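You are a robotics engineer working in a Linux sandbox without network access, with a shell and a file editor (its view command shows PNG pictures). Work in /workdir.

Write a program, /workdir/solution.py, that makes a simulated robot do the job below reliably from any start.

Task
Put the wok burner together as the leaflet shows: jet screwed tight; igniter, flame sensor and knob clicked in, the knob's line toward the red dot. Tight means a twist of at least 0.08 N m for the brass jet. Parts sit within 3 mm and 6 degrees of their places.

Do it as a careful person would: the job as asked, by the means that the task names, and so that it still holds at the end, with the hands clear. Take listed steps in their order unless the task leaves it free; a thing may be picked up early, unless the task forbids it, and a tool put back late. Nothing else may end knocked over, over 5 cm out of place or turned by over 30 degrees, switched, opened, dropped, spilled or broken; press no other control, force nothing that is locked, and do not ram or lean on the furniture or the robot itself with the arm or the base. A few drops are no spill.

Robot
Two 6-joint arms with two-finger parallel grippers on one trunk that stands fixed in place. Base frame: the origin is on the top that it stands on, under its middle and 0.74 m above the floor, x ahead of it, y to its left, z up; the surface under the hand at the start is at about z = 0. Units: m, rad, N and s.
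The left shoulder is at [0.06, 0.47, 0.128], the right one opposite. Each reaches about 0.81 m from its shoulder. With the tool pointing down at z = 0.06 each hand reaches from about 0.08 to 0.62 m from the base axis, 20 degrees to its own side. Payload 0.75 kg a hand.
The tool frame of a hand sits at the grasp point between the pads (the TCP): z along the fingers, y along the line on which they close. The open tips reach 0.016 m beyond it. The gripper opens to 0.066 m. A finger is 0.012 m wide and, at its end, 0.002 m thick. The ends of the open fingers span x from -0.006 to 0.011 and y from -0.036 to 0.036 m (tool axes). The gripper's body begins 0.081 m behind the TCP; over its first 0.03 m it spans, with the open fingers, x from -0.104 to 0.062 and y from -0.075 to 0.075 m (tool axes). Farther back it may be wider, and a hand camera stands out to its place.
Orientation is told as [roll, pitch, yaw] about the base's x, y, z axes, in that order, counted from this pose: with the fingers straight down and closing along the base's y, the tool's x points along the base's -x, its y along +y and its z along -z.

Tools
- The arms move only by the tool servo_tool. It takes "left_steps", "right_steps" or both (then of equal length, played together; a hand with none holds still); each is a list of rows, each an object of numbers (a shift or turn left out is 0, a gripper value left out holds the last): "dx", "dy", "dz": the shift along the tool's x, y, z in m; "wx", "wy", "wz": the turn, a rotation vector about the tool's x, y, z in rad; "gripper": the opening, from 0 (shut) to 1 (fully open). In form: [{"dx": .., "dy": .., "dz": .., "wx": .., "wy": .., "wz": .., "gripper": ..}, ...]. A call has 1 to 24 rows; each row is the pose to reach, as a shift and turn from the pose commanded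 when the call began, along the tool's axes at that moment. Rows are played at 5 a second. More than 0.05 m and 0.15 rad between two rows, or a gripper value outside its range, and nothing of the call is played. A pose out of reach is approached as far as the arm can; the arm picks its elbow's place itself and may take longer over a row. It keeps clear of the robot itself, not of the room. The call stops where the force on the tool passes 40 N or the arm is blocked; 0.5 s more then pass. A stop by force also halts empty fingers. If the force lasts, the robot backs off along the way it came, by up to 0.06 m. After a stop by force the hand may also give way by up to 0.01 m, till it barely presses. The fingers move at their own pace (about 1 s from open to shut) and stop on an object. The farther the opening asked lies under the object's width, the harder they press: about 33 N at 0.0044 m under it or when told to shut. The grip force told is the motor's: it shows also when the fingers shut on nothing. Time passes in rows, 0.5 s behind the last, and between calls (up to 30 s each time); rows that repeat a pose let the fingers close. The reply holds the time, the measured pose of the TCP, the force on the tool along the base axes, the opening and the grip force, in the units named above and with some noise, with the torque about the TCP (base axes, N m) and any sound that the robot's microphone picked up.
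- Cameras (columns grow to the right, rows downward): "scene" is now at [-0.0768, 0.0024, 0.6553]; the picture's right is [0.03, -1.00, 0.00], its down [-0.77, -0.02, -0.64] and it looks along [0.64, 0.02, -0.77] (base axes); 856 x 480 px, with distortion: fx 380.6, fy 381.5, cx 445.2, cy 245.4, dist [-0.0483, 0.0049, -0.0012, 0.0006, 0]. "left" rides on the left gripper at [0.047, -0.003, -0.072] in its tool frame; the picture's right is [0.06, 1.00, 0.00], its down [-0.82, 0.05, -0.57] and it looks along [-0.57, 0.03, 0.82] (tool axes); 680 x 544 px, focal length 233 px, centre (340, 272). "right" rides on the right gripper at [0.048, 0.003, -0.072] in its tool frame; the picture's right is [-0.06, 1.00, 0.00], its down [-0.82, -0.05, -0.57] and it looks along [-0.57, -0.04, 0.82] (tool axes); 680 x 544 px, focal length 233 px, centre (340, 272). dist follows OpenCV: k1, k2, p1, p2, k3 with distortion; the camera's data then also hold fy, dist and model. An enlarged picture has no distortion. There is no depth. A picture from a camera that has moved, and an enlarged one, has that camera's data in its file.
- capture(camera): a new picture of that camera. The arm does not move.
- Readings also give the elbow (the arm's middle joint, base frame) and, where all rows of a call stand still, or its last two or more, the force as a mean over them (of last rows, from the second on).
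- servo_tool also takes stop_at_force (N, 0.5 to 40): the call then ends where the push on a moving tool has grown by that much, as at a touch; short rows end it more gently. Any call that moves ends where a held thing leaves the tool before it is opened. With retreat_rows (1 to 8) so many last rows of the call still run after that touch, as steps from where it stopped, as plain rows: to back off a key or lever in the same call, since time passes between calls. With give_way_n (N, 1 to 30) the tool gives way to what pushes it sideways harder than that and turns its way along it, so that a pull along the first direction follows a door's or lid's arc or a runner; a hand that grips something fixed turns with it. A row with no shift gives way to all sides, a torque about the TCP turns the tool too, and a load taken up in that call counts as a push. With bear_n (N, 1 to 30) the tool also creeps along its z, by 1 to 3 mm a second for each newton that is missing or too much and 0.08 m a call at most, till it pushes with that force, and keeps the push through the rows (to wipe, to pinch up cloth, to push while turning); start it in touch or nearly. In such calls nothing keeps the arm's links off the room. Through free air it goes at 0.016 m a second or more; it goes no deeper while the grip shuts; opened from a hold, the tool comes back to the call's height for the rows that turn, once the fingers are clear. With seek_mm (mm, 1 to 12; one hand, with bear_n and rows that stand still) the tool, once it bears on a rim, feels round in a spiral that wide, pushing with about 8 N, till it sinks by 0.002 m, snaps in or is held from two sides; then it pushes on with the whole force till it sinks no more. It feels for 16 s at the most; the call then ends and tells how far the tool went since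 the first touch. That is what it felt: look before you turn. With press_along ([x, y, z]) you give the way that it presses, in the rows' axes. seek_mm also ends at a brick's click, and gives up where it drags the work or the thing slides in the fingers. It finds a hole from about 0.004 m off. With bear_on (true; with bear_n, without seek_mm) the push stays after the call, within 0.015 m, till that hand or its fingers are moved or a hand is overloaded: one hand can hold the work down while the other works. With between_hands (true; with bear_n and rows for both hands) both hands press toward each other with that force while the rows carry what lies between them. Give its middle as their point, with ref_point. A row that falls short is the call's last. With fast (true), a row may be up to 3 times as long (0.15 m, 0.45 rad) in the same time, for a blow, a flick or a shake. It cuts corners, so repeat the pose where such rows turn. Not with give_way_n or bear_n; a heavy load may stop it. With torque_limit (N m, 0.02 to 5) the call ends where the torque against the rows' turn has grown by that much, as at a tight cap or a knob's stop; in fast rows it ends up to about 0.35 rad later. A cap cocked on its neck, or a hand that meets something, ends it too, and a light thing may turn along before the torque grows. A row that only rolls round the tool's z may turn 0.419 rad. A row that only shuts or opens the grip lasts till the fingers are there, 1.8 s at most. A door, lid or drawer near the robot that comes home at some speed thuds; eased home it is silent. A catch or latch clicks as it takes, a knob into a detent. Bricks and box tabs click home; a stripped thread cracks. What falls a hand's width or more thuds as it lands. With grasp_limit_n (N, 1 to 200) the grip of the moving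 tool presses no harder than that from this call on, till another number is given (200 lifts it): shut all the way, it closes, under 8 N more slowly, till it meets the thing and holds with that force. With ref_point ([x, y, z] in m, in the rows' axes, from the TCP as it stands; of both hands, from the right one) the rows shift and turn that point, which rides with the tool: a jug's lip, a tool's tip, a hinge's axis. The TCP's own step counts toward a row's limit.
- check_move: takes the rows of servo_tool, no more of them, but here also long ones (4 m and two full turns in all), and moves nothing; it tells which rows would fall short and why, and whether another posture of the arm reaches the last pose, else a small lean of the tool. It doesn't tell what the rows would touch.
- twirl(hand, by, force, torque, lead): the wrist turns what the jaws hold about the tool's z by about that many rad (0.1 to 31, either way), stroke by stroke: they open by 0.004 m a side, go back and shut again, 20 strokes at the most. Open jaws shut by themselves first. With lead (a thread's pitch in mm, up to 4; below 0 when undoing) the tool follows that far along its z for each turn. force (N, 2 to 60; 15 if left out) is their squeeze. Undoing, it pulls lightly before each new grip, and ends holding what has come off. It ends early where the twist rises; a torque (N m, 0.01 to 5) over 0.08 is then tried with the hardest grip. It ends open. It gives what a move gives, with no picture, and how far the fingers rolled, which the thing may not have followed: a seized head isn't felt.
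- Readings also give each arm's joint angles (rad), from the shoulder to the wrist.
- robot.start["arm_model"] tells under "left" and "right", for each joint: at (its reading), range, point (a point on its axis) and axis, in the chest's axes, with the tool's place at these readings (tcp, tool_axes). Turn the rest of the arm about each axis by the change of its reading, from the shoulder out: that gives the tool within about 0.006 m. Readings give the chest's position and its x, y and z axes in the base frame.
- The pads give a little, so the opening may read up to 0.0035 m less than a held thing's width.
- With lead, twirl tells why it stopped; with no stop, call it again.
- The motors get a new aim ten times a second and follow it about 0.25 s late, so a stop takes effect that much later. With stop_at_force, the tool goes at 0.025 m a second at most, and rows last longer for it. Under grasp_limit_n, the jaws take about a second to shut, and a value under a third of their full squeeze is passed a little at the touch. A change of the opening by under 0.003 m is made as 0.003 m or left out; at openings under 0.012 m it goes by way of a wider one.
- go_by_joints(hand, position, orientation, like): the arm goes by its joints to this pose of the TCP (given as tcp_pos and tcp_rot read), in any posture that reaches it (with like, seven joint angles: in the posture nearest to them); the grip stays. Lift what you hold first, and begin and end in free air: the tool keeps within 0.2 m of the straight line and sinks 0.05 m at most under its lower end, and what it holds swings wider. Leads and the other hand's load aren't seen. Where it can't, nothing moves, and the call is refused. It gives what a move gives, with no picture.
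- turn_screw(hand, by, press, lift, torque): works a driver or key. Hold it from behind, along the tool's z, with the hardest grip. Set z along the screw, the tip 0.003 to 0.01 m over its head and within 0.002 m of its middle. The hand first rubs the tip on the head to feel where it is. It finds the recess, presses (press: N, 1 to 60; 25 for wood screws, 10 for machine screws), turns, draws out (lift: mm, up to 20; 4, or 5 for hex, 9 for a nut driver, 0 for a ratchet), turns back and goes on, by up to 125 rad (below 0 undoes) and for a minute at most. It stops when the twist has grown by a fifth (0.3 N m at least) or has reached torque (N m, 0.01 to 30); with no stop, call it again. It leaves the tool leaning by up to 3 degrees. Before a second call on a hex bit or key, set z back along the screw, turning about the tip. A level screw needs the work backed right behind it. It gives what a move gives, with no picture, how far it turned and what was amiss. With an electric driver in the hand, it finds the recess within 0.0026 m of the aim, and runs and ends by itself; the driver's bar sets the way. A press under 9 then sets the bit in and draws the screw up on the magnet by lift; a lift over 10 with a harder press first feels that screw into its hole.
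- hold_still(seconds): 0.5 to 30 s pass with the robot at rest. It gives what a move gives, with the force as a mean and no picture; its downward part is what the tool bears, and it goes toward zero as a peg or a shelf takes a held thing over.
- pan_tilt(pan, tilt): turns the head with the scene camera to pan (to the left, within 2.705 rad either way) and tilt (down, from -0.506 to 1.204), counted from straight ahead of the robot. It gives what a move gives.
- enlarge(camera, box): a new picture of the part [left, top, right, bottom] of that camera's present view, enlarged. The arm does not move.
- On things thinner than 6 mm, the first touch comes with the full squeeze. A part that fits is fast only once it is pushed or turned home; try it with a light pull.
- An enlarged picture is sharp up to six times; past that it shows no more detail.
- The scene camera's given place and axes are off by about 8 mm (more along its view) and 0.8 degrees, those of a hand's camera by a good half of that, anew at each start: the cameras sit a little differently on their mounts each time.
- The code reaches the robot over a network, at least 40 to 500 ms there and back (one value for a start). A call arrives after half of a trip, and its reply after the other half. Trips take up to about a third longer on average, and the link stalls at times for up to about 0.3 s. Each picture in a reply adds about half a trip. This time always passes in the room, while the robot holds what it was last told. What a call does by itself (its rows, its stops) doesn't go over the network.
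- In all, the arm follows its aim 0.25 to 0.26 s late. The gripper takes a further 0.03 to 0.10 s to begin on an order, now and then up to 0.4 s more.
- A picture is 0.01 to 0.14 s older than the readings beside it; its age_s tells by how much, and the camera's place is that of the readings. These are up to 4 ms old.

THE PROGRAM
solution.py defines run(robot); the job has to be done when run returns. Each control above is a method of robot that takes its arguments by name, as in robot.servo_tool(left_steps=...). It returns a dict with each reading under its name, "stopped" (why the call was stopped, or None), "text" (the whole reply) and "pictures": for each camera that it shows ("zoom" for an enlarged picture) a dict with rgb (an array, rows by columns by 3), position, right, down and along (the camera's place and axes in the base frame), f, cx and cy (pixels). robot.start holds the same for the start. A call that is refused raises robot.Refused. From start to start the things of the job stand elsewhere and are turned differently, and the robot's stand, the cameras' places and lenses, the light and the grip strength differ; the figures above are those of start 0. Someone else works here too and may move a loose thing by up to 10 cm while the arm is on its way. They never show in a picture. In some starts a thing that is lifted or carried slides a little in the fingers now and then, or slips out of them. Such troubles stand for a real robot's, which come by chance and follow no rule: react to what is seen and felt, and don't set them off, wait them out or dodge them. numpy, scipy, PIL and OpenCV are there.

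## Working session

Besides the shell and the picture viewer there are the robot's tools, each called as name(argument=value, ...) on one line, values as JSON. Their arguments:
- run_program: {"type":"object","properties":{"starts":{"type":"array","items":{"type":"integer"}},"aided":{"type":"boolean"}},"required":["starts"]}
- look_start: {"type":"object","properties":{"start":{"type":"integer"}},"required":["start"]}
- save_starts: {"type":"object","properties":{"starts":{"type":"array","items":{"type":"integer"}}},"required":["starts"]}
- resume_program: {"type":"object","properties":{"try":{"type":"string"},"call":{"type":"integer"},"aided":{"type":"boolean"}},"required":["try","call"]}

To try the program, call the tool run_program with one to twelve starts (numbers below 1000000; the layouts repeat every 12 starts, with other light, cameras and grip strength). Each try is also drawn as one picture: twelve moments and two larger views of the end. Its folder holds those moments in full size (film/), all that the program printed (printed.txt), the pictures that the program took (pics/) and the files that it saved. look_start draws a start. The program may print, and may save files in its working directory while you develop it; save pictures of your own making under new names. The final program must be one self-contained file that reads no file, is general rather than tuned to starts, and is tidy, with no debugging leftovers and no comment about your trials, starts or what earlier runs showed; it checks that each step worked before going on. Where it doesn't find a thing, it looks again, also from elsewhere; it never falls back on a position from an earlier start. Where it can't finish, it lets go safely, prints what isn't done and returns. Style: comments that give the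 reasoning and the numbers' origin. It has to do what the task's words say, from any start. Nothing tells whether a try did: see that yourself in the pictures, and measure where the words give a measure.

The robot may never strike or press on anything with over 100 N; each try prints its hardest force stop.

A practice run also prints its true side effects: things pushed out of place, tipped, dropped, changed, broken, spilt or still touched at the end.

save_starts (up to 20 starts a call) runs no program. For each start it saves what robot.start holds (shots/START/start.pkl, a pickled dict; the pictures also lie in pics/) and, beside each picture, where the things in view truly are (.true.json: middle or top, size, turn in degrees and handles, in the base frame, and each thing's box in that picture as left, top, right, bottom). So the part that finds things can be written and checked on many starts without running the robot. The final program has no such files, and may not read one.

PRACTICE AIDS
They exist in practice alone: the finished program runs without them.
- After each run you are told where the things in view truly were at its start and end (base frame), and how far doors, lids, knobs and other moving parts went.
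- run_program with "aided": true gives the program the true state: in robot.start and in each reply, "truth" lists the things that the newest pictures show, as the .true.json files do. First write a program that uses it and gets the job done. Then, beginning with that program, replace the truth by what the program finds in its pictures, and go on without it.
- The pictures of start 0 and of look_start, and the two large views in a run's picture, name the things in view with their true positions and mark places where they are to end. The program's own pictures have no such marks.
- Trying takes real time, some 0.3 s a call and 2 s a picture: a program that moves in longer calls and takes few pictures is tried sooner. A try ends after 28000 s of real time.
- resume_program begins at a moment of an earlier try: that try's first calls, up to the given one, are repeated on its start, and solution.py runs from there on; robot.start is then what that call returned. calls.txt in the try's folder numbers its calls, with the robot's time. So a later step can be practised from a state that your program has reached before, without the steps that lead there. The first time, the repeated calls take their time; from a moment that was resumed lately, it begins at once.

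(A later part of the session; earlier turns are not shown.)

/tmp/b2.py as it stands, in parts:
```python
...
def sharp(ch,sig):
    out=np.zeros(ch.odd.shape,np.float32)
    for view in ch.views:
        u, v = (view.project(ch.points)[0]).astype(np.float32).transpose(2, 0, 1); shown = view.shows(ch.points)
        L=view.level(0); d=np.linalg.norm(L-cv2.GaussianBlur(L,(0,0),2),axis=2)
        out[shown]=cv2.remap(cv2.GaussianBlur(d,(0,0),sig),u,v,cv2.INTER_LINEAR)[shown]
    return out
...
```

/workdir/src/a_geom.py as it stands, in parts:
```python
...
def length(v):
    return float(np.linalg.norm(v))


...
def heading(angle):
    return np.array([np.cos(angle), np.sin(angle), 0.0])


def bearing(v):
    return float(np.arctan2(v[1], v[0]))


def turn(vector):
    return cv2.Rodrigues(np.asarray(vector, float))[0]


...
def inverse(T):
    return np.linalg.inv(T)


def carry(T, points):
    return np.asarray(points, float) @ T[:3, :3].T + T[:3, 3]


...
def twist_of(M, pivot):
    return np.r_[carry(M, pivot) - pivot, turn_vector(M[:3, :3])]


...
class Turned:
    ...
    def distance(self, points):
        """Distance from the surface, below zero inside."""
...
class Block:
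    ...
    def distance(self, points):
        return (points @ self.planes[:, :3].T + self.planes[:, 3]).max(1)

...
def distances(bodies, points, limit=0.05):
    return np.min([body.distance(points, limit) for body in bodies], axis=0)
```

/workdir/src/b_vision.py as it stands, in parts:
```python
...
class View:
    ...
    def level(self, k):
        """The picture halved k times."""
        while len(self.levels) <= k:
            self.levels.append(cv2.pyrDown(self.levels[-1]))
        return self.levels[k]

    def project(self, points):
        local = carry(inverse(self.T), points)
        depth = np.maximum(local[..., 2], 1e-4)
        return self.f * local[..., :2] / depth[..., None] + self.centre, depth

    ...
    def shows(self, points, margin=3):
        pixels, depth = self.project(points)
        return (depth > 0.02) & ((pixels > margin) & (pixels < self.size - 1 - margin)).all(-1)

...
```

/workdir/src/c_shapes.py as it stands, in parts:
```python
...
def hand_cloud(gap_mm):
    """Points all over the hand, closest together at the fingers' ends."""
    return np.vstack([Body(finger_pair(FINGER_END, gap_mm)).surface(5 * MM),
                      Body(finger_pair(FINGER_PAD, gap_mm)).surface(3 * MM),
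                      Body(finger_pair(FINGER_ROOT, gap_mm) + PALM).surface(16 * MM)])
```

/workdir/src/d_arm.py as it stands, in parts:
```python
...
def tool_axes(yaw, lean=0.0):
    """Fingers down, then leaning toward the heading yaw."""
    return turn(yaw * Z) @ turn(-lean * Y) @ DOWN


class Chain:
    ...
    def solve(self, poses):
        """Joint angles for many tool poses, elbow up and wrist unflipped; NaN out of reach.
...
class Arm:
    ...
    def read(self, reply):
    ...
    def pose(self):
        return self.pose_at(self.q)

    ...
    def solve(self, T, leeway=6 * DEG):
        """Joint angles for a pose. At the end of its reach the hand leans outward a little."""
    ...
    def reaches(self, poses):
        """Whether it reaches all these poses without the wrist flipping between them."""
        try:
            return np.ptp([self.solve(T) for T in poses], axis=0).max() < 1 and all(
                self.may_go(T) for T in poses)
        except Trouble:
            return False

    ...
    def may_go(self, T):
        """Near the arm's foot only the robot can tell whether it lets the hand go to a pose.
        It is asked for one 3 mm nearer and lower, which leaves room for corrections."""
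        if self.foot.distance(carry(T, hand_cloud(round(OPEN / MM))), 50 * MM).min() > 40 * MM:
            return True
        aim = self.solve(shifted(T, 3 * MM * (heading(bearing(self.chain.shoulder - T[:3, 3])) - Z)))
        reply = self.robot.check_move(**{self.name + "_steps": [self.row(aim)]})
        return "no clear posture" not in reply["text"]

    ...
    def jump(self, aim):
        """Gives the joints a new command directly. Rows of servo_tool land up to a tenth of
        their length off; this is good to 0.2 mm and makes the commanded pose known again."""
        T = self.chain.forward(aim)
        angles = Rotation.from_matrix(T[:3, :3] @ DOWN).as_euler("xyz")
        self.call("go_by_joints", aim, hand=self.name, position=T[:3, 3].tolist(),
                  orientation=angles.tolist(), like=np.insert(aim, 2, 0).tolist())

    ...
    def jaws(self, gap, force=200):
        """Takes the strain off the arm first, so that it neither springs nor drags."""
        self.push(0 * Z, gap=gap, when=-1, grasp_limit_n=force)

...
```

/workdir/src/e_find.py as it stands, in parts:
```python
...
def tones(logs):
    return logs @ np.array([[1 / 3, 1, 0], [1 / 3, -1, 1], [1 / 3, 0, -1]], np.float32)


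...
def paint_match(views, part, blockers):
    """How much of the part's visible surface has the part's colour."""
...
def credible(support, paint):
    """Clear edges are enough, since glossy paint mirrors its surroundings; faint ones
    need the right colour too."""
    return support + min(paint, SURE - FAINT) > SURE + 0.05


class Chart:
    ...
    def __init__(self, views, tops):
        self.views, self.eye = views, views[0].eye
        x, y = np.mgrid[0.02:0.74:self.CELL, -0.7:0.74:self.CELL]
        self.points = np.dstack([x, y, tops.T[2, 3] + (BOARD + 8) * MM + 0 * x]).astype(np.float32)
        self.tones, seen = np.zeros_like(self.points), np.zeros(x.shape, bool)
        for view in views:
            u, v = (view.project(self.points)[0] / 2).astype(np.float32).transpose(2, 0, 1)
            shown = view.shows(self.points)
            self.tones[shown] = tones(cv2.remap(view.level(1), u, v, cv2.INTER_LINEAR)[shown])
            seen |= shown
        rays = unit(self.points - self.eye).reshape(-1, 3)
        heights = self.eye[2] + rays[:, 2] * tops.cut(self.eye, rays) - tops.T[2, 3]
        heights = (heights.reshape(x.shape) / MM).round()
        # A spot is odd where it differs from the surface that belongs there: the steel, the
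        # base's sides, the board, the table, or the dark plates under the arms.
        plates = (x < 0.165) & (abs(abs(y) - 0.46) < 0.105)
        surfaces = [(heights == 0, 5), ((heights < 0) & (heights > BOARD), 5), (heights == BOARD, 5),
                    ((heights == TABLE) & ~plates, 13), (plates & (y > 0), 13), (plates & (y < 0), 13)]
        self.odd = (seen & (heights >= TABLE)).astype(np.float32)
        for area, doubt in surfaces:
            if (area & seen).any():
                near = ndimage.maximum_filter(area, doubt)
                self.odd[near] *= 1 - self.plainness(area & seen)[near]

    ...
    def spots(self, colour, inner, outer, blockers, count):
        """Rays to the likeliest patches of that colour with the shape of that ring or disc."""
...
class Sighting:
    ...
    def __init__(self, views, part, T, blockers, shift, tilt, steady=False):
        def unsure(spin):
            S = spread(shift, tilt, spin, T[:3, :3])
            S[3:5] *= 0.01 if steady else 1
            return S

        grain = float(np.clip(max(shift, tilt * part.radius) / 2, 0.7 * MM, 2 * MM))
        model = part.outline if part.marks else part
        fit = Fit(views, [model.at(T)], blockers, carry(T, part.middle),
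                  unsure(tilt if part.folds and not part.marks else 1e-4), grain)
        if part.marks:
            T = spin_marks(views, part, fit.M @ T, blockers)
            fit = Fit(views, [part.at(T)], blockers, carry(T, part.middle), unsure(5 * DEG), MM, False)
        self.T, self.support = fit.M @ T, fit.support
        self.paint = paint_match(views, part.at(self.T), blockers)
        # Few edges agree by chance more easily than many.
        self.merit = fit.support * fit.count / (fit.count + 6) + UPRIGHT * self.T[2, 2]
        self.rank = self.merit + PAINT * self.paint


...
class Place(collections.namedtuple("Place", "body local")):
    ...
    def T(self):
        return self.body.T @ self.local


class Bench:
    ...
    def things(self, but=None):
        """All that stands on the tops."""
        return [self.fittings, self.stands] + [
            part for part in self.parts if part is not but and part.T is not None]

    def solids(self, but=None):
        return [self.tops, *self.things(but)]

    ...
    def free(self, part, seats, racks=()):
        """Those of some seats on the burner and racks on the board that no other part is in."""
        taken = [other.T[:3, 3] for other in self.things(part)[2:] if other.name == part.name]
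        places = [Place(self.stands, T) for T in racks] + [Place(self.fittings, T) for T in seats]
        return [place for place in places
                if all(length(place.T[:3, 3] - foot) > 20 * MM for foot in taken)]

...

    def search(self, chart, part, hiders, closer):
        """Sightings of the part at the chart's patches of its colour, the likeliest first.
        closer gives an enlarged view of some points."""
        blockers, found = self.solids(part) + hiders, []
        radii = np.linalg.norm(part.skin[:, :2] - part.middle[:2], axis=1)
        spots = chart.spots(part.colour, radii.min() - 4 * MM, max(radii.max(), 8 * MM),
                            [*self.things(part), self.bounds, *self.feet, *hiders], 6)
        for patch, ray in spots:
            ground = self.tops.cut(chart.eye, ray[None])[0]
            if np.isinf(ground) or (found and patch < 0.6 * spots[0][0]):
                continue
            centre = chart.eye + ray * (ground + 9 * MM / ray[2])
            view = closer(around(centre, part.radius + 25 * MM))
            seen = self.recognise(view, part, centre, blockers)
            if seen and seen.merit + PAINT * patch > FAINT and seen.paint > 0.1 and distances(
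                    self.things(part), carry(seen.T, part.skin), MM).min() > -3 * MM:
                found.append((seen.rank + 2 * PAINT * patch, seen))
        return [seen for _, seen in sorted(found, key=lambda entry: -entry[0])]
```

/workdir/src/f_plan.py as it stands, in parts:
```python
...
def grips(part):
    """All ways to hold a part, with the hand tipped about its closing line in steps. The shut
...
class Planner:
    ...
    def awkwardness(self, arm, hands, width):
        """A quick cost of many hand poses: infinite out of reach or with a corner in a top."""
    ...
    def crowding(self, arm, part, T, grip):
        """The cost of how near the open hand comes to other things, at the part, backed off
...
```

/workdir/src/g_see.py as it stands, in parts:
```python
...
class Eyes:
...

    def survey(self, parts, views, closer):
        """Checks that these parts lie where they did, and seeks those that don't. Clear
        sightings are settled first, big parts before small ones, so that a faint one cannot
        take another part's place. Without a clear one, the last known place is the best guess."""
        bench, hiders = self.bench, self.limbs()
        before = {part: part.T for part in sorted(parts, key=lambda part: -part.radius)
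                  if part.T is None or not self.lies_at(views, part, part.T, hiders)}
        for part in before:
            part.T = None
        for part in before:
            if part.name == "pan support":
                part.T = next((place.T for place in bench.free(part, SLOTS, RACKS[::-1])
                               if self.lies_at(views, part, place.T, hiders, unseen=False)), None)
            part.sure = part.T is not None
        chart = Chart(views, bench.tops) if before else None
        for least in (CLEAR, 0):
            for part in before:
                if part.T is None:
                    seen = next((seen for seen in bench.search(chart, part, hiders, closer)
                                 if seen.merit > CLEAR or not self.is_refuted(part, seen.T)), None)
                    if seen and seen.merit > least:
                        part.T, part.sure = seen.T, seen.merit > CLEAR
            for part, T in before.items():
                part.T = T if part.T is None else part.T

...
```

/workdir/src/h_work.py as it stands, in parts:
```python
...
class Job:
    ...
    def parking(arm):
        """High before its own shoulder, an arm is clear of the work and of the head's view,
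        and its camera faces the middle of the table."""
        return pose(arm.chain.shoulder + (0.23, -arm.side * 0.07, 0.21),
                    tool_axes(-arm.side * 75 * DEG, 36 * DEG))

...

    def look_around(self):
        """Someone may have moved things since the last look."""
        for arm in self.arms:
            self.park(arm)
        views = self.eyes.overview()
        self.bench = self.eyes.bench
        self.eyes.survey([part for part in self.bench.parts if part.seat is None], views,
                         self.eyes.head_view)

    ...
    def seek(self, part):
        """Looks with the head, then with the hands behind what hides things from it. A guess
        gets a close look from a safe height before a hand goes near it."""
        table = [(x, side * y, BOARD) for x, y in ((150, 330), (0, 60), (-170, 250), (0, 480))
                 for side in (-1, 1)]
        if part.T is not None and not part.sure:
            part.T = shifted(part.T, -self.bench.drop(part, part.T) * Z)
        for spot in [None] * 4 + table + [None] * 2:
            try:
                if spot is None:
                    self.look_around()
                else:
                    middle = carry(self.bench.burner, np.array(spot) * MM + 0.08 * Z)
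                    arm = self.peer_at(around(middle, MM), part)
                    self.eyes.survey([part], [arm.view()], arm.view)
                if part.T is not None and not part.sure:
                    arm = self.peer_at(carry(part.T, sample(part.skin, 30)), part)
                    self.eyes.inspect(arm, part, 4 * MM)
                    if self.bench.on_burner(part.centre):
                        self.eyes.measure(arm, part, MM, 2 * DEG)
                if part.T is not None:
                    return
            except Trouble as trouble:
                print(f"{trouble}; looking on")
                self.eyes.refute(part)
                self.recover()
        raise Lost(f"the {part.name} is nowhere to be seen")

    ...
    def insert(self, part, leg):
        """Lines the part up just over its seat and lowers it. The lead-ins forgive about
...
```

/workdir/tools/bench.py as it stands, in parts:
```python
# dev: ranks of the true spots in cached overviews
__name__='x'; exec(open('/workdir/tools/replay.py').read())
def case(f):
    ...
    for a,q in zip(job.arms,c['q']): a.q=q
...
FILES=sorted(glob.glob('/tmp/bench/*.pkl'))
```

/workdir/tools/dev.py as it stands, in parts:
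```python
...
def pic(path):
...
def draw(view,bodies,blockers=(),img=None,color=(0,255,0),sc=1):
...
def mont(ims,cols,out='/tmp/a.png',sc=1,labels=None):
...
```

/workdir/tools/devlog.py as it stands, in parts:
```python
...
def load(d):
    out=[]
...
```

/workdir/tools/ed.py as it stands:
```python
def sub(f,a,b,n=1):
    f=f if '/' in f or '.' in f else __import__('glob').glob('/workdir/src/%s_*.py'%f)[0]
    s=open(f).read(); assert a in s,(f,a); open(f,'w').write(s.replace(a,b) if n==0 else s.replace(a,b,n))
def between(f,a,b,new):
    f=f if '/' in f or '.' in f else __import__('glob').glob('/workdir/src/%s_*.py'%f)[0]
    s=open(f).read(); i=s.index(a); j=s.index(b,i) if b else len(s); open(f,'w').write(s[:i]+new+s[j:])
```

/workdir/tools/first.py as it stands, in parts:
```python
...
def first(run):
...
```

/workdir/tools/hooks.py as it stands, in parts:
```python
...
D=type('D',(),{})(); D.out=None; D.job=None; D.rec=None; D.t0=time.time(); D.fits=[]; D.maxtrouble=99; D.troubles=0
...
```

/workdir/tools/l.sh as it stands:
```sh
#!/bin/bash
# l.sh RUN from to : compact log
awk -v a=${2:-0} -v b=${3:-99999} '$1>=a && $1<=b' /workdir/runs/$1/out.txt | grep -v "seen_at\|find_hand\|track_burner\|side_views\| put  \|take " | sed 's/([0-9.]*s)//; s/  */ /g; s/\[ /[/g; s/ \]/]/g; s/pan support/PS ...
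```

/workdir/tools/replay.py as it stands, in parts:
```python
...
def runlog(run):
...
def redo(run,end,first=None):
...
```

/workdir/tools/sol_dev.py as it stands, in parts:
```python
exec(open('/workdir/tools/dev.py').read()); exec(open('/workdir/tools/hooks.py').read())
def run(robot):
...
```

```bash
cd /workdir && python3 - <<'P'
import sys; sys.path.insert(0,'tools')
from ed import *
sub('e','''        self.tones, seen = np.zeros_like(self.points), np.zeros(x.shape, bool)
        for view in views:
            u, v = (view.project(self.points)[0] / 2).astype(np.float32).transpose(2, 0, 1)
            shown = view.shows(self.points)
            self.tones[shown] = tones(cv2.remap(view.level(1), u, v, cv2.INTER_LINEAR)[shown])
            seen |= shown
''','''        self.tones, sharp = np.zeros_like(self.points), np.zeros(x.shape, np.float32)
        for view in views:
            u, v = view.project(self.points)[0].astype(np.float32).transpose(2, 0, 1)
            shown = view.shows(self.points)
            self.tones[shown] = tones(cv2.remap(view.level(1), u / 2, v / 2, cv2.INTER_LINEAR)[shown])
            detail = np.linalg.norm(view.level(0) - cv2.GaussianBlur(view.level(0), (0, 0), 2), axis=2)
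            sharp[shown] = cv2.remap(cv2.GaussianBlur(detail, (0, 0), 3), u, v, cv2.INTER_LINEAR)[shown]
        seen = sharp > 0
''')
sub('e','''        # A spot is odd where it differs from the surface that belongs there: the steel, the
        # base's sides, the board, the table, or the dark plates under the arms.
''','''        # A spot is odd where it is sharper than a shadow and differs from the surface that belongs
        # there: the steel, the base's sides, the board, the table, or the dark plates under the arms.
''')
sub('e','''        self.odd = (seen & (heights >= TABLE)).astype(np.float32)
''','''        self.odd = (heights >= TABLE) * sharp ** 2 / (sharp ** 2 + 0.03 ** 2)
''')
sub('e','''        self.T, self.support = fit.M @ T, fit.support
        self.paint = paint_match(views, part.at(self.T), blockers)
        # Few edges agree by chance more easily than many.
''','''        self.T = fit.M @ T
        self.paint = paint_match(views, part.at(self.T), blockers)
        # Few edges agree by chance more easily than many.
        self.support = fit.support * min(fit.count / 40, 1)
''')
sub('e','''    def search(self, chart, part, hiders, closer):
        """Sightings of the part at the chart's patches of its colour, the likeliest first.
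        closer gives an enlarged view of some points."""''','''    def search(self, chart, part, hiders, closer, count):
        """Sightings of the part at up to count patches of its colour, the likeliest first.
        closer gives an enlarged view of some points."""''')
sub('e','''*self.feet, *hiders], 6)
        for patch, ray in spots:
            ground = self.tops.cut(chart.eye, ray[None])[0]
            if np.isinf(ground) or (found and patch < 0.6 * spots[0][0]):
                continue
''','''*self.feet, *hiders], count)
        for patch, ray in spots:
            ground = self.tops.cut(chart.eye, ray[None])[0]
            if np.isinf(ground) or (patch < 0.6 * spots[0][0] and any(
                    credible(seen.support, seen.paint) for _, seen in found)):
                continue
''')
sub('g','''    def survey(self, parts, views, closer):''','''    def survey(self, parts, views, closer, patches=6):''')
sub('g','''bench.search(chart, part, hiders, closer)''','''bench.search(chart, part, hiders, closer, patches)''')
sub('h','''    def look_around(self):''','''    def look_around(self, patches=6):''')
sub('h','''                         self.eyes.head_view)''','''                         self.eyes.head_view, patches)''')
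sub('h','''        for spot in [None] * 4 + table + [None] * 2:
            try:
                if spot is None:
                    self.look_around()''','''        for tried, spot in enumerate([None] * 4 + table + [None] * 2):
            try:
                if spot is None:
                    self.look_around(6 + 3 * tried)''')
P
grep  "leg\|take\|jaws" runs/030_start179/out.txt | grep -v "no hand" | sed -n '/leg flame sensor/,+6p' | cut -c1-200; grep -h "leg flame sensor" runs/024_start143/out.txt runs/028_start167/out.txt | cut -c1-200
cat > /tmp/c.py <<'P'
__name__='x'; exec(open('/workdir/tools/replay.py').read())
L,_,_=runlog('030_start179')
C=collections.Counter(re.sub(r'[-\d.]+','#',e[3]['text'])[:400] for e in L if e[1]=='check_move')
for k,v in C.items(): print(v,k)
job,arm,p,views=redo('030_start179',276)
mg=Arm.may_go
def may(s,T):
    n=D.robot.n; r=mg(s,T)
    if D.robot.n>n:
        q=s.solve(T); out=heading(bearing(T[:3,3]-s.chain.shoulder))
        print(r,'r %.0f z %.0f'%(length((T[:3,3]-s.chain.shoulder)[:2])/MM,T[2,3]/MM),'lean out %.0f side %.0f'%(np.arcsin(T[:3,2]@out)/DEG,np.arcsin(T[:3,2]@np.cross(Z,out))/DEG),'x.out %.1f'%(T[:3,0]@out),'foot %.0f'%(s.foot.distance(carry(T, hand_cloud(66)), 50 * MM).min()/MM),q.round(2))
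    return r
Arm.may_go=may
try: job.planner.leg(p,job.bench.free(p,p.seats)[0],[])
except BaseException as e: print(repr(e))
P
cp src/e_find.py /tmp/e_new.py; python3 /tmp/c.py | cut -c1-420 | head -40
```

```text
1069   660 leg flame sensor n382 tot 9.9 room [12. 12.] | R th52 [lean-41 c5.4] [lean52 c1.5]  (7.3s) 
1077   686 jaws F[-1.0, -0.5, -0.1] gap 10.5   (0.0s) 
1077   686 take flame sensor 0.66/170 0.41/167 0.64/170 0.66/173 0.46/170 0.66/173 (7.7s) 
1101   711 jaws F[-1.6, -0.7, -0.7] gap 23.6   (0.0s) 
1140   743 leg mixing tube n15 tot 3.3 room [12. 12.] | L th-15 [lean-15 c0.1] [lean-15 c0.2]  (0.2s) 
1148   756 jaws F[2.0, -1.4, -0.3] gap 50.7   (0.0s) 
1148   756 take mixing tube 0.82/389 0.82/389 0.81/389 0.81/389 (0.7s) 
 285   412 leg flame sensor n78 tot 7.3 room [12. 12.] | R th52 [lean-38 c2.8] [lean52 c1.5]  (3.5s) 
153 right hand would fall short: row # (row #: the arm would meet the robot's body; short by # m and # rad; no clear posture reaches the last pose from here; it does with the tool turned by [#, #, #] rad about the base axes)
44 right hand would fall short: row # (row #: joint # at its end (# is at the shoulder); short by # m and # rad; no clear posture reaches the last pose from here; it does with the tool turned by [#, #, #] rad about the base axes)
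265 right hand would fall short: row # (row #: the arm would meet the robot's body; short by # m and # rad; no clear posture reaches the last pose from here)
196 right hand would fall short: row # (row #: joint # at its end (# is at the shoulder); short by # m and # rad; no clear posture reaches the last pose from here)
6 right hand would fall short: row # (row #: the arm would meet the robot's body; short by # m and # rad; another posture of the arm reaches the last pose)
16 every row is in reach
 276     0    seen_at right [ 0.  -0.   1.9 -0.   0.  -0. ] left [ 0.  -0.   1.7  0.  -0.   0. ]
 276     0 inspect right flame sensor at [-248.9 -320.7  -49.8] tilt 92.6 yaw 177.2 ERR [ 1.8 -1.1  0.1] tilt 93/90 0.58/152 0.46/152 0.50/169 (0.1s) 
False r 156 z 5 lean out -26 side 28 x.out -0.5 foot 31 [0.4  0.11 2.48 0.3  1.18 0.26]
False r 156 z 5 lean out -21 side 23 x.out -0.6 foot 30 [ 0.44 -0.    2.54  0.28  1.1   0.31]
False r 156 z 5 lean out -21 side 23 x.out 0.6 foot 28 [ 0.44 -0.05  2.57  0.3   1.1  -2.84]
False r 151 z 5 lean out -25 side 29 x.out -0.5 foot 26 [0.42 0.09 2.51 0.3  1.18 0.26]
False r 156 z 3 lean out -12 side 13 x.out -0.6 foot 14 [ 0.56 -0.22  2.67  0.21  0.93  0.47]
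False r 156 z 5 lean out -17 side 18 x.out -0.6 foot 22 [ 0.49 -0.11  2.6   0.25  1.02  0.38]
False r 157 z 6 lean out -26 side 28 x.out -0.5 foot 32 [0.4  0.11 2.48 0.29 1.19 0.26]
False r 151 z 5 lean out -21 side 24 x.out -0.6 foot 24 [ 0.46 -0.02  2.56  0.29  1.1   0.32]
False r 156 z 5 lean out -17 side 18 x.out 0.6 foot 20 [ 0.49 -0.16  2.63  0.27  1.02 -2.77]
False r 157 z 6 lean out -22 side 23 x.out -0.6 foot 31 [ 0.44 -0.    2.54  0.28  1.11  0.31]
False r 151 z 5 lean out -21 side 24 x.out 0.6 foot 21 [ 0.45 -0.06  2.59  0.31  1.1  -2.84]
False r 157 z 6 lean out -22 side 23 x.out 0.6 foot 28 [ 0.44 -0.05  2.57  0.3   1.11 -2.84]
False r 152 z 5 lean out -16 side 19 x.out -0.6 foot 16 [ 0.51 -0.13  2.62  0.26  1.02  0.39]
False r 156 z 5 lean out -12 side 13 x.out -0.7 foot 14 [ 0.56 -0.22  2.66  0.21  0.94  0.47]
False r 152 z 5 lean out -16 side 19 x.out 0.6 foot 13 [ 0.51 -0.18  2.65  0.28  1.02 -2.76]
False r 157 z 6 lean out -17 side 18 x.out -0.6 foot 23 [ 0.49 -0.12  2.6   0.25  1.03  0.38]
False r 157 z 6 lean out -17 side 18 x.out 0.6 foot 20 [ 0.49 -0.16  2.63  0.27  1.03 -2.77]
False r 157 z 6 lean out -28 side 8 x.out -0.5 foot 33 [ 0.68 -0.01  2.51  0.11  1.12  0.71]
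False r 157 z 6 lean out -7 side 28 x.out -0.7 foot 16 [ 0.26 -0.15  2.67  0.42  1.   -0.03]
False r 157 z 6 lean out -28 side 8 x.out 0.5 foot 31 [ 0.69 -0.05  2.54  0.13  1.11 -2.43]
False r 152 z 5 lean out -11 side 13 x.out -0.6 foot 8 [ 0.58 -0.24  2.68  0.22  0.94  0.49]
False r 161 z 5 lean out -22 side 23 x.out -0.6 foot 36 [0.43 0.02 2.52 0.27 1.11 0.3 ]
False r 157 z 6 lean out -12 side 13 x.out -0.7 foot 15 [ 0.56 -0.23  2.66  0.21  0.95  0.47]
False r 161 z 5 lean out -22 side 23 x.out 0.6 foot 34 [ 0.42 -0.03  2.55  0.29  1.11 -2.85]
False r 161 z 4 lean out -17 side 18 x.out -0.6 foot 28 [ 0.48 -0.09  2.58  0.24  1.02  0.37]
False r 161 z 4 lean out -17 side 18 x.out 0.6 foot 26 [ 0.48 -0.14  2.61  0.27  1.03 -2.79]
False r 157 z 6 lean out -23 side 3 x.out -0.6 foot 26 [ 0.77 -0.09  2.56  0.05  1.05  0.81]
False r 161 z 4 lean out -12 side 12 x.out -0.7 foot 21 [ 0.54 -0.2   2.64  0.21  0.94  0.46]
False r 157 z 6 lean out -1 side 23 x.out -0.7 foot 8 [ 0.28 -0.28  2.74  0.43  0.92  0.01]
False r 156 z 3 lean out -7 side 7 x.out -0.7 foot 7 [ 0.65 -0.32  2.73  0.15  0.86  0.6 ]
False r 156 z 3 lean out -12 side 13 x.out 0.6 foot 11 [ 0.57 -0.27  2.7   0.24  0.93 -2.68]
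False r 156 z 5 lean out -13 side -8 x.out -0.7 foot 11 [ 0.98 -0.23  2.66 -0.11  0.94  1.11]
```

```bash
cd /workdir && cat > solution.py <<'P'
exec(open('/workdir/tools/dev.py').read())
def run(robot):
    job=Job(robot)
    for a in job.arms: a.jump(a.solve(job.parking(a)))
    arm=job.arms[1]; S=arm.chain.shoulder
    arm.jump(arm.solve(pose((0.25,-0.3,0.12),tool_axes(45*DEG))))
    def ok(r,way,yaw,lean,z):
        T=pose(S*[1,1,0]+r*heading(way*DEG)+z*Z,tool_axes(yaw*DEG,lean*DEG))@inverse(arm.tips)
        step=twist_of(inverse(arm.command)@T,np.zeros(3))
        return "no clear posture" not in robot.check_move(right_steps=[dict(zip(("dx", "dy", "dz", "wx", "wy", "wz"), step.tolist()))])['text']
    def edge(*a):
        lo,hi=0.1,0.228
        for _ in range(7):
            m=(lo+hi)/2
            if ok(m,*a): hi=m
            else: lo=m
        return round(hi/MM)
    for gap in (66,16):
        arm.jaws(gap*MM); arm.jump(arm.aim)
        for way,yaw,z in ((46,0,0.),(46,180,0.),(46,0,.012),(46,46,0),(46,90,0),(38,0,0))[:6 if gap==16 else 2]:
            print('gap',gap,'way',way,'yaw',yaw,'z',z,[(l,edge(way,yaw,l*(-1 if yaw==180 else 1),z)) for l in (0,-15,-30,-45,-55)],flush=True)
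P
```

```text
(no output)
```

run_program(starts=[179], aided=true)

```text
start 179: the program ran to its end; ended at 41 s after 287 calls; force stops 0; side effects: none; picture: runs/031_start179/film.png
truly, at the start (base frame, m): grey mixing tube middle [0.268, 0.142, 0.021], turned -45.0 degrees; grey burner head middle [0.389, 0.184, 0.02], turned -165.0 degrees; large brass flame ring middle [0.417, 0.337, 0.015], turned 180.0 degrees; black cover ring middle [0.265, 0.359, 0.014], turned 96.0 degrees; small brass crown middle [0.326, -0.237, 0.017], turned -86.0 degrees; black centre disc middle [0.561, -0.435, 0.006], turned 59.0 degrees; black pan support arm middle [0.455, -0.218, 0.047], turned 4.0 degrees; black pan support arm middle [0.459, -0.278, 0.047], turned 4.0 degrees; black pan support arm middle [0.463, -0.338, 0.047], turned 4.0 degrees; black pan support arm middle [0.467, -0.398, 0.047], turned 4.0 degrees; green bezel middle [0.343, -0.411, 0.019], turned -86.0 degrees; brass jet middle [0.205, -0.309, 0.017], turned 73.0 degrees; white igniter middle [0.212, -0.233, 0.014], turned -43.0 degrees; copper flame sensor middle [0.154, -0.372, 0.002], turned -178.0 degrees; black control knob middle [0.232, -0.47, 0.019], turned -76.0 degrees; steel burner base middle [0.346, -0.035, 0.04], turned -86.0 degrees
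truly, at the end (base frame, m): grey mixing tube middle [0.268, 0.142, 0.021], turned -45.0 degrees; grey burner head middle [0.389, 0.184, 0.02], turned -165.0 degrees; large brass flame ring middle [0.417, 0.337, 0.015], turned 180.0 degrees; black cover ring middle [0.265, 0.359, 0.014], turned 96.0 degrees; small brass crown middle [0.326, -0.237, 0.017], turned -86.0 degrees; black centre disc middle [0.561, -0.435, 0.006], turned 59.0 degrees; black pan support arm middle [0.455, -0.218, 0.047], turned 4.0 degrees; black pan support arm middle [0.459, -0.278, 0.047], turned 4.0 degrees; black pan support arm middle [0.463, -0.338, 0.047], turned 4.0 degrees; black pan support arm middle [0.467, -0.398, 0.047], turned 4.0 degrees; green bezel middle [0.343, -0.411, 0.019], turned -86.0 degrees; brass jet middle [0.205, -0.309, 0.017], turned 73.0 degrees; white igniter middle [0.212, -0.233, 0.014], turned -43.0 degrees; copper flame sensor middle [0.154, -0.372, 0.002], turned -178.0 degrees; black control knob middle [0.232, -0.47, 0.019], turned -76.0 degrees; steel burner base middle [0.346, -0.035, 0.04], turned -86.0 degrees
gap 66 way 46 yaw 0 z 0.0 [(0, 173), (-15, 157), (-30, 141), (-45, 130), (-55, 121)]
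gap 66 way 46 yaw 180 z 0.0 [(0, 180), (-15, 164), (-30, 148), (-45, 138), (-55, 131)]
gap 16 way 46 yaw 0 z 0.0 [(0, 157), (-15, 144), (-30, 130), (-45, 120), (-55, 113)]
gap 16 way 46 yaw 180 z 0.0 [(0, 161), (-15, 149), (-30, 135), (-45, 125), (-55, 120)]
gap 16 way 46 yaw 0 z 0.012 [(0, 157), (-15, 144), (-30, 131), (-45, 123), (-55, 120)]
gap 16 way 46 yaw 46 z 0 [(0, 139), (-15, 122), (-30, 110), (-45, 101), (-55, 101)]
gap 16 way 46 yaw 90 z 0 [(0, 155), (-15, 139), (-30, 122), (-45, 111), (-55, 102)]
gap 16 way 38 yaw 0 z 0 [(0, 156), (-15, 140), (-30, 124), (-45, 115), (-55, 106)]
```

```bash
cd /workdir && W=190 tools/l.sh 030_start180 990 1035; ls runs/030_start180/pics | sort -n | grep png | awk -F_ '$1>1030 && $1<1075' | tr '\n' ' '
```

```text
 990 947 measure left PS at [76.3 -76.2 -1.] tilt 0.7 yaw -45.0 ERR [0.1 0.9 -0.8] tilt 1/0 0.63/312 
 990 947 install ======== PS DONE wall 1511 0.63/312 
 997 954 survey 0.76/281 
 997 954 leg PS n2 tot 3.1 room [12. 12.] | R th-0 [lean0 c0.1] [lean0 c0.0] 
 998 960 travel right miss [1. 0.4 -0.4 0.1 -0. 0.] 
 999 960 inspect right PS at [108.3 -191.5 -45.6] tilt 0.0 yaw -0.2 ERR [4.4 0.1 -0.6] tilt 0/0 0.77/148 
1001 962 move right miss [-0.5 0.5 -0.6 0.1 -0. 0.] F[1.9, 2.3, 4.6] gap 21.6 
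1002 962 inspect right PS at [108.6 -191. -45.8] tilt 2.8 yaw -0.2 ERR [2.8 0.3 -2.1] tilt 3/0 0.79/147 
1004 964 move right miss [-0. -0.1 -0.3 -0. 0.1 -0.2] F[12.3, 9.8, -0.2] gap 21.6 
1005 965 jaws F[2.1, 2.0, 0.0] gap 9.7 
1006 968 feel right miss [0.9 0.9 3.5 0.5 -0.4 -0.] F[3.0, 2.8, 1.3] gap 0.0 stopped in row 6 (right hand): the held thing left the tool; the commanded pose is now the measured one !!the PS 
1006 968 RECOVER Trouble: the PS has slipped out of the right hand
1007 969 jaws F[-0.3, -1.0, -5.9] gap 5.9 
1009 971 move right miss [0.8 -0.2 0.7 -0. 0. -0.1] F[0.3, -0.9, -6.0] gap 5.9 
1020 975 survey PS ERR [15.4 2.6 4.5] tilt 84/90 0.12/177 
1020 975 leg PS !!no hand can bring the pan support to its place
1020 975 RECOVER Trouble: no hand can bring the PS to its place
1026 975 survey PS? ERR [15.4 2.6 4.5] tilt 84/90 0.76/281 
1027 994 travel right miss [0.1 0.3 -0.4 0. 0.4 0.1] 
1028 994 inspect right PS at [113.7 -189.4 -41.7] tilt 77.9 yaw -7.6 ERR [7.7 2. 0.1] tilt 78/90 0.44/165 
1028 994 leg PS !!no hand can bring the pan support to its place
1028 994 RECOVER Trouble: no hand can bring the PS to its place
1029 997 jaws F[-6.8, -5.0, -3.1] gap 65.9 
1031 999 move right miss [-0.4 0.1 0.2 0.1 0.1 -0.1] F[-1.2, -1.4, -6.2] gap 65.9 
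1034_left.png 1035_zoom.png 1036_zoom.png 1037_zoom.png 1042_left.png 1043_zoom.png 1044_zoom.png 1045_zoom.png 1047_zoom.png 1048_zoom.png 1049_zoom.png 1050_zoom.png 1051_zoom.png 1052_zoom.png 1055_zoom.png 1058_zoom.png 1067_zoom.png 1068_zoom.png 1069_zoom.png 1070_zoom.png 1071_zoom.png 1072_zoom.png 1073_zoom.png 1074_zoom.png 
```

```bash
cd /workdir && python3 - <<'P'
__name__='x'; exec(open('/workdir/tools/replay.py').read())
job,arm,p,views=redo('030_start180',1028)
L,files,_=runlog('030_start180')
ims=[pic(files[n][0])['rgb'] for n in (1002,1016)]+[views[0].rgb,draw(views[0],[p],job.bench.solids(p))]
mont(ims,2,'/tmp/a.png',.9)
print([t for t in D.robot.truth if 'support' in t['name']])
P
grep "inspect" runs/030_start180/out.txt | tail -11 | cut -c1-150
```

```text
1028     0    seen_at right [ 0.  -0.   7.1  0.   0.   0. ] left [-0.3  0.2  5.5  0.1  0.1  0. ]
1028     0 inspect right pan support at [ 113.7 -189.4  -41.7] tilt 77.9 yaw -7.6 ERR [7.7 2.  0.1] tilt 78/90 0.68/159 0.29/143 0.44/165 (0.1s) 
[{'name': 'black pan support arm', 'centre': [0.433, -0.185, 0.024], 'size': [0.074, 0.01, 0.078], 'yaw': -3.0, 'tilt': 90, 'foot_top_z': [0.019, 0.029]}, {'name': 'black pan support arm', 'centre': [0.416, -0.018, 0.089], 'size': [0.074, 0.01, 0.078], 'yaw': -48.0, 'tilt': 0, 'foot_top_z': [0.05, 0.128]}, {'name': 'black pan support arm', 'centre': [0.421, 0.1, 0.089], 'size': [0.074, 0.01, 0.078], 'yaw': 42.0, 'tilt': 0, 'foot_top_z': [0.05, 0.128]}, {'name': 'black pan support arm', 'centre': [0.304, 0.105, 0.089], 'size': [0.074, 0.01, 0.078], 'yaw': 133.0, 'tilt': 0, 'foot_top_z': [0.05, 0.128]}]
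1002   962 inspect right pan support at [ 108.6 -191.   -45.8] tilt 2.8 yaw -0.2 ERR [ 2.8  0.3 -2.1] tilt 3/0 0.83/148 0.57/129 0.79/147 (0.1s) 
1028   994 inspect right pan support at [ 113.7 -189.4  -41.7] tilt 77.9 yaw -7.6 ERR [7.7 2.  0.1] tilt 78/90 0.68/159 0.29/143 0.44/165 (0.1s) 
1040  1008 inspect right pan support at [ 110.2 -187.6  -22.6] tilt 92.2 yaw -0.1 ERR [ 5.1 -0.1  3.7] tilt 92/90 0.83/174 0.18/171 0.36/163 (0.1s) 
1052  1023 inspect right pan support at [ 109.7 -186.6  -26.2] tilt 92.2 yaw -0.1 ERR [4.6 0.9 0.1] tilt 92/90 0.82/174 0.21/177 0.81/174 (0.1s) 
1064  1037 inspect right pan support at [ 109.7 -186.8  -26.1] tilt 92.2 yaw -0.2 ERR [4.5 0.7 0.2] tilt 92/90 0.84/174 0.22/177 0.83/174 (0.1s) 
1076  1051 inspect right pan support at [ 109.4 -186.8  -28. ] tilt 92.3 yaw -0.1 ERR [ 4.3  0.7 -1.7] tilt 92/90 0.83/174 0.21/177 0.83/174 (0.2s) 
1088  1066 inspect right pan support at [ 109.3 -186.5  -29.8] tilt 92.3 yaw -0.1 ERR [ 4.2  1.1 -3.5] tilt 92/90 0.81/172 0.24/161 0.81/172 (0.2s) 
1100  1080 inspect right pan support at [ 109.4 -186.4  -31.3] tilt 92.4 yaw -0.1 ERR [ 4.3  1.1 -5. ] tilt 92/90 0.83/172 0.19/177 0.82/172 (0.1s) 
1112  1094 inspect right pan support at [ 109.  -186.4  -31.5] tilt 92.4 yaw -0.1 ERR [ 3.9  1.1 -5.3] tilt 92/90 0.83/171 0.23/162 0.83/170 (0.1s) 
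1124  1108 inspect right pan support at [ 108.8 -186.5  -31.3] tilt 92.4 yaw -0.1 ERR [ 3.7  1.  -5.1] tilt 92/90 0.82/171 0.19/168 0.82/171 (0.1s) 
1136  1122 inspect right pan support at [ 109.1 -186.7  -29.4] tilt 92.3 yaw -0.1 ERR [ 4.   0.9 -3.1] tilt 92/90 0.85/171 0.23/163 0.83/172 (0.1s) 
```

View /tmp/a.png

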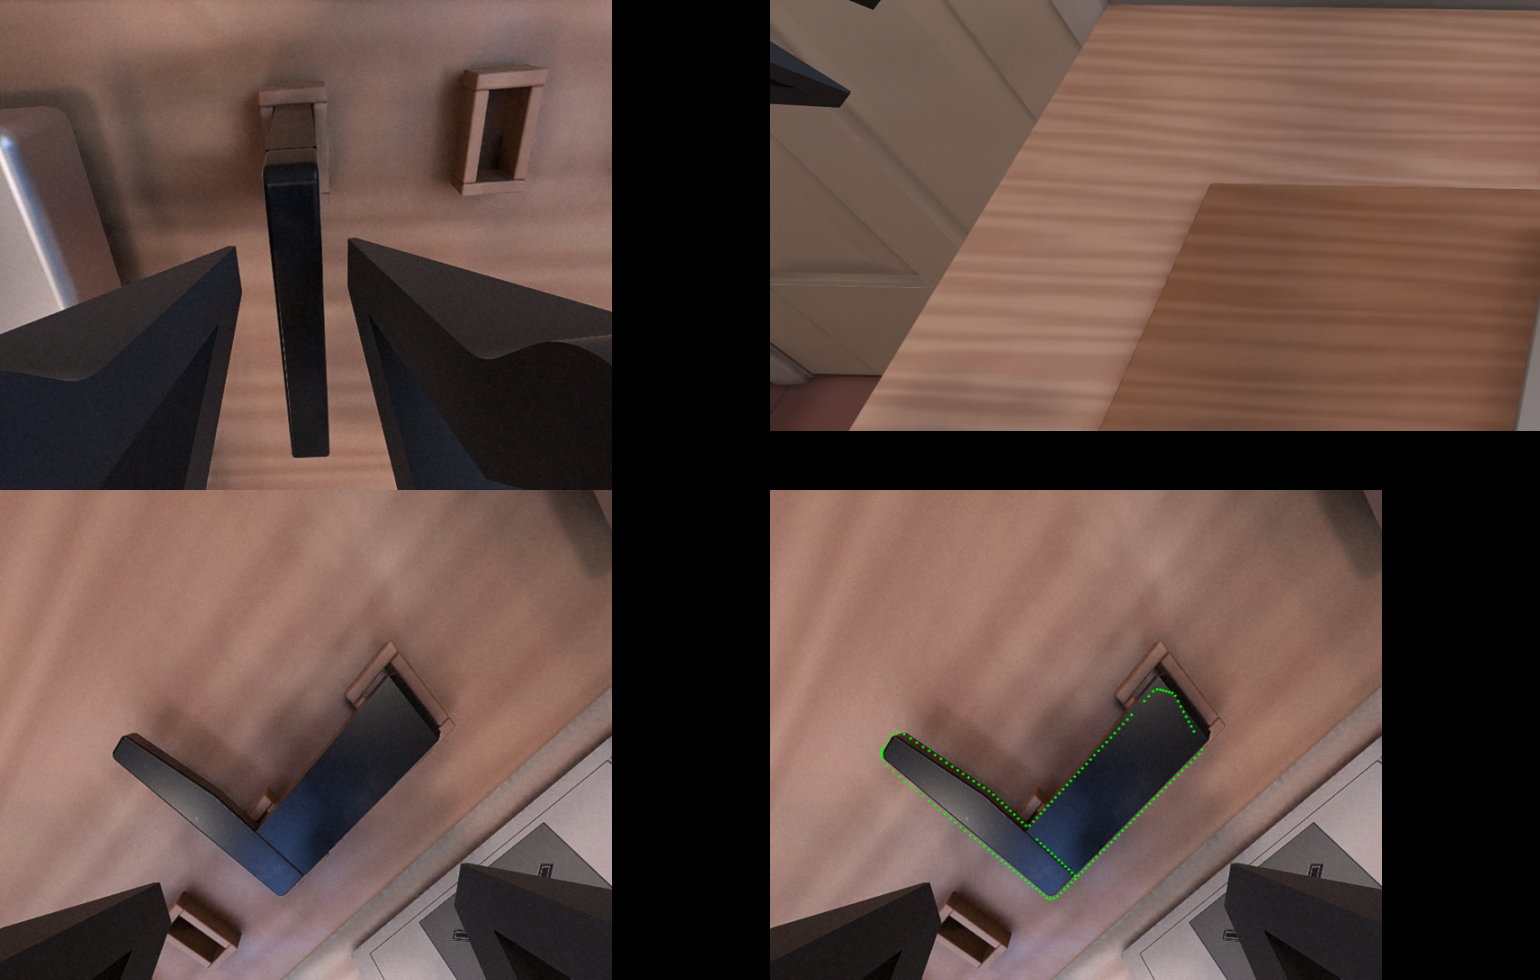

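```bash
cd /workdir && cat > /tmp/d.py <<'P'
__name__='x'; exec(open('/workdir/tools/replay.py').read())
job,arm,p,views=redo('030_start180',1064)
P=job.planner
for g in grips(p):
    H=p.T@g.G
    if g.width>.02 and H[2,2]<-.2 and g.G[0,1]>0:
        a=P.awkwardness(arm,H[None],.01)[0]
        th=np.arctan2(g.G[1,2],-g.G[2,2])/DEG
        if abs(th)<70: print('th %.0f'%th,(g.G[:3,3]/MM).round(),'awk %.1f'%a,'crowd',np.round(P.crowding(arm,p,p.T,g)[0],1),'racks',[(round(P.awkwardness(arm,(job.bench.stands.T@R@g.G)[None],.01)[0],1),round(P.crowding(arm,p,job.bench.stands.T@R,g)[0],1)) for R in RACKS])
P
python3 /tmp/d.py | sed 's/np.float64//g' | cut -c1-200
```

```text
1064     0 inspect right pan support at [ 109.7 -186.8  -26.1] tilt 92.2 yaw -0.2 ERR [4.5 0.7 0.2] tilt 92/90 0.84/174 0.22/177 0.83/174 (0.1s) 
th -68 [ 0. -1. 47.] awk 0.3 crowd inf racks [((inf), inf), ((inf), inf), ((5.8), inf), ((1.6), inf)]
th -68 [-0.  1. 47.] awk 0.3 crowd inf racks [((inf), inf), ((inf), inf), ((6.2), inf), ((1.7), inf)]
th -52 [ 0. -1. 35.] awk 0.6 crowd inf racks [((inf), inf), ((9.1), inf), ((1.0), (3.6)), ((1.0), (3.0))]
th -52 [-0.  1. 37.] awk 0.6 crowd inf racks [((inf), inf), ((9.9), inf), ((1.0), (3.5)), ((1.0), (2.9))]
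th -60 [ 0. -4. 34.] awk 0.5 crowd inf racks [((inf), inf), ((inf), inf), ((1.7), inf), ((1.3), inf)]
th -60 [ 0. -1. 36.] awk 0.5 crowd inf racks [((inf), inf), ((inf), inf), ((1.9), inf), ((1.3), inf)]
th -60 [-0.  1. 36.] awk 0.5 crowd inf racks [((inf), inf), ((inf), inf), ((2.1), inf), ((1.3), inf)]
th -68 [ 0. -5. 34.] awk 0.3 crowd inf racks [((inf), inf), ((inf), inf), ((5.0), inf), ((1.6), inf)]
th -68 [ 0. -1. 36.] awk 0.3 crowd inf racks [((inf), inf), ((inf), inf), ((5.7), inf), ((1.6), inf)]
th -68 [-0.  1. 36.] awk 0.3 crowd inf racks [((inf), inf), ((inf), inf), ((6.1), inf), ((1.6), inf)]
```

```bash
cd /workdir && cat >> /tmp/d.py <<'P'
print('----')
for g in grips(p):
    H=p.T@g.G; th=np.arctan2(g.G[1,2],-g.G[2,2])/DEG
    if g.width>.02 and H[2,2]<-.2 and abs(th)<62:
        pts=np.vstack([carry(h,hand_cloud(31)) for h in [H, H @ pose(-BACK * Z)]])
        print('way',g.G[0,1].round(),'th %.0f'%th,(g.G[:3,3]/MM).round(),[round(b.distance(pts,.02).min()/MM) for b in [job.bench.tops,job.bench.stands,job.bench.bounds]],round(distances(job.bench.things(p)[2:],pts,.02).min()/MM),arm.reaches([H]),round(P.awkwardness(arm,H[None],.01)[0],1), [(round(P.awkwardness(arm,(job.bench.stands.T@R@g.G)[None],.01)[0],1),round(P.crowding(arm,p,job.bench.stands.T@R,g)[0],1)) for R in RACKS[2:]])
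print([(o.name,rel(o.T)) for o in job.bench.parts[-2:]])
P
python3 /tmp/d.py | sed 's/np.float64//g' | sed -n '/----/,$p'| cut -c1-200
```

```text
----
way -1.0 th -60 [-0. -1. 46.] [11, 2, -3] 20 True 0.5 [((inf), inf), ((1.2), inf)]
way -1.0 th -60 [ 0.  1. 48.] [13, 1, -2] 20 True 0.5 [((inf), inf), ((1.2), inf)]
way -1.0 th -60 [-0. -4. 34.] [8, 7, -3] 20 True 0.5 [((inf), inf), ((inf), inf)]
way -1.0 th -60 [-0. -1. 36.] [11, 7, -3] 20 True 0.5 [((inf), inf), ((inf), inf)]
way -1.0 th -60 [ 0.  1. 36.] [13, 7, -2] 20 True 0.5 [((inf), inf), ((inf), inf)]
way -1.0 th -52 [-0. -4. 33.] [8, 7, -3] 20 True 0.7 [((inf), inf), ((0.9), (3.6))]
way -1.0 th -52 [-0. -1. 35.] [11, 6, -3] 20 True 0.7 [((0.9), inf), ((0.9), (3.4))]
way -1.0 th -52 [ 0.  1. 37.] [12, 6, -2] 20 True 0.7 [((1.0), inf), ((0.9), (3.3))]
way -1.0 th -45 [-0. -4. 32.] [8, 5, -3] 20 True 0.9 [((0.7), (3.3)), ((0.7), (2.7))]
way -1.0 th -45 [-0. -1. 35.] [10, 5, -3] 20 True 0.9 [((0.7), (3.1)), ((0.7), (2.5))]
way -1.0 th -45 [ 0.  1. 37.] [12, 6, -1] 20 True 0.9 [((0.7), (3.0)), ((0.7), (2.4))]
way 1.0 th -52 [ 0. -1. 35.] [11, 5, -3] 20 True 0.6 [((1.0), (3.6)), ((1.0), (3.0))]
way 1.0 th -52 [-0.  1. 37.] [12, 5, -3] 20 True 0.6 [((1.0), (3.5)), ((1.0), (2.9))]
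way 1.0 th -60 [ 0. -4. 34.] [8, 5, -3] 20 True 0.5 [((1.7), inf), ((1.3), inf)]
way 1.0 th -60 [ 0. -1. 36.] [11, 6, -3] 20 True 0.5 [((1.9), inf), ((1.3), inf)]
way 1.0 th -60 [-0.  1. 36.] [13, 6, -3] 20 True 0.5 [((2.1), inf), ((1.3), inf)]
[('bezel', array([ -43.2, -375.2,  -36.9])), ('knob', array([-210. , -324. ,  -57.2]))]
```

```bash
cd /workdir && cat > /tmp/e.py <<'P'
exec(open('/workdir/tools/bench.py').read())
for f in FILES[-14:]:
    job,views,c=case(f)
    t=[t for t in c['start']['truth'] if 'leaflet' in t['name']]; B=[t for t in c['start']['truth'] if 'base' in t['name']][0]
    if t: t=t[0]; print(f[-7:-4],((np.array(t['centre'])-B['centre'])@turn((B['yaw']+90)*DEG*Z)/MM+[-12.5,0,-13]).round(),{k:v for k,v in t.items() if k not in('name','centre','box')})
print({t['name'] for f in FILES[-14:] for t in pickle.load(open(f,'rb'))['start']['truth']})
job,arm,p,views=redo('030_start180',1064)
L,files,recs=runlog('030_start180')
ims=[]
for n in [e[0] for e in L if e[1]=='capture' and e[2]['camera']!='scene'][:10]:
    ims.append(pic(files[n][0])['rgb'])
mont(ims,5,'/tmp/a.png',.5)
P
python3 /tmp/e.py | cut -c1-400
```

```text
{'large brass flame ring', 'black control knob', 'green bezel', 'steel burner base', 'brass jet', 'black cover ring', 'copper flame sensor', 'black pan support arm', 'white igniter', 'grey mixing tube', 'small brass crown', 'black centre disc', 'grey burner head'}
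1064     0 inspect right pan support at [ 109.7 -186.8  -26.1] tilt 92.2 yaw -0.2 ERR [4.5 0.7 0.2] tilt 92/90 0.84/174 0.22/177 0.83/174 (0.1s) 
```

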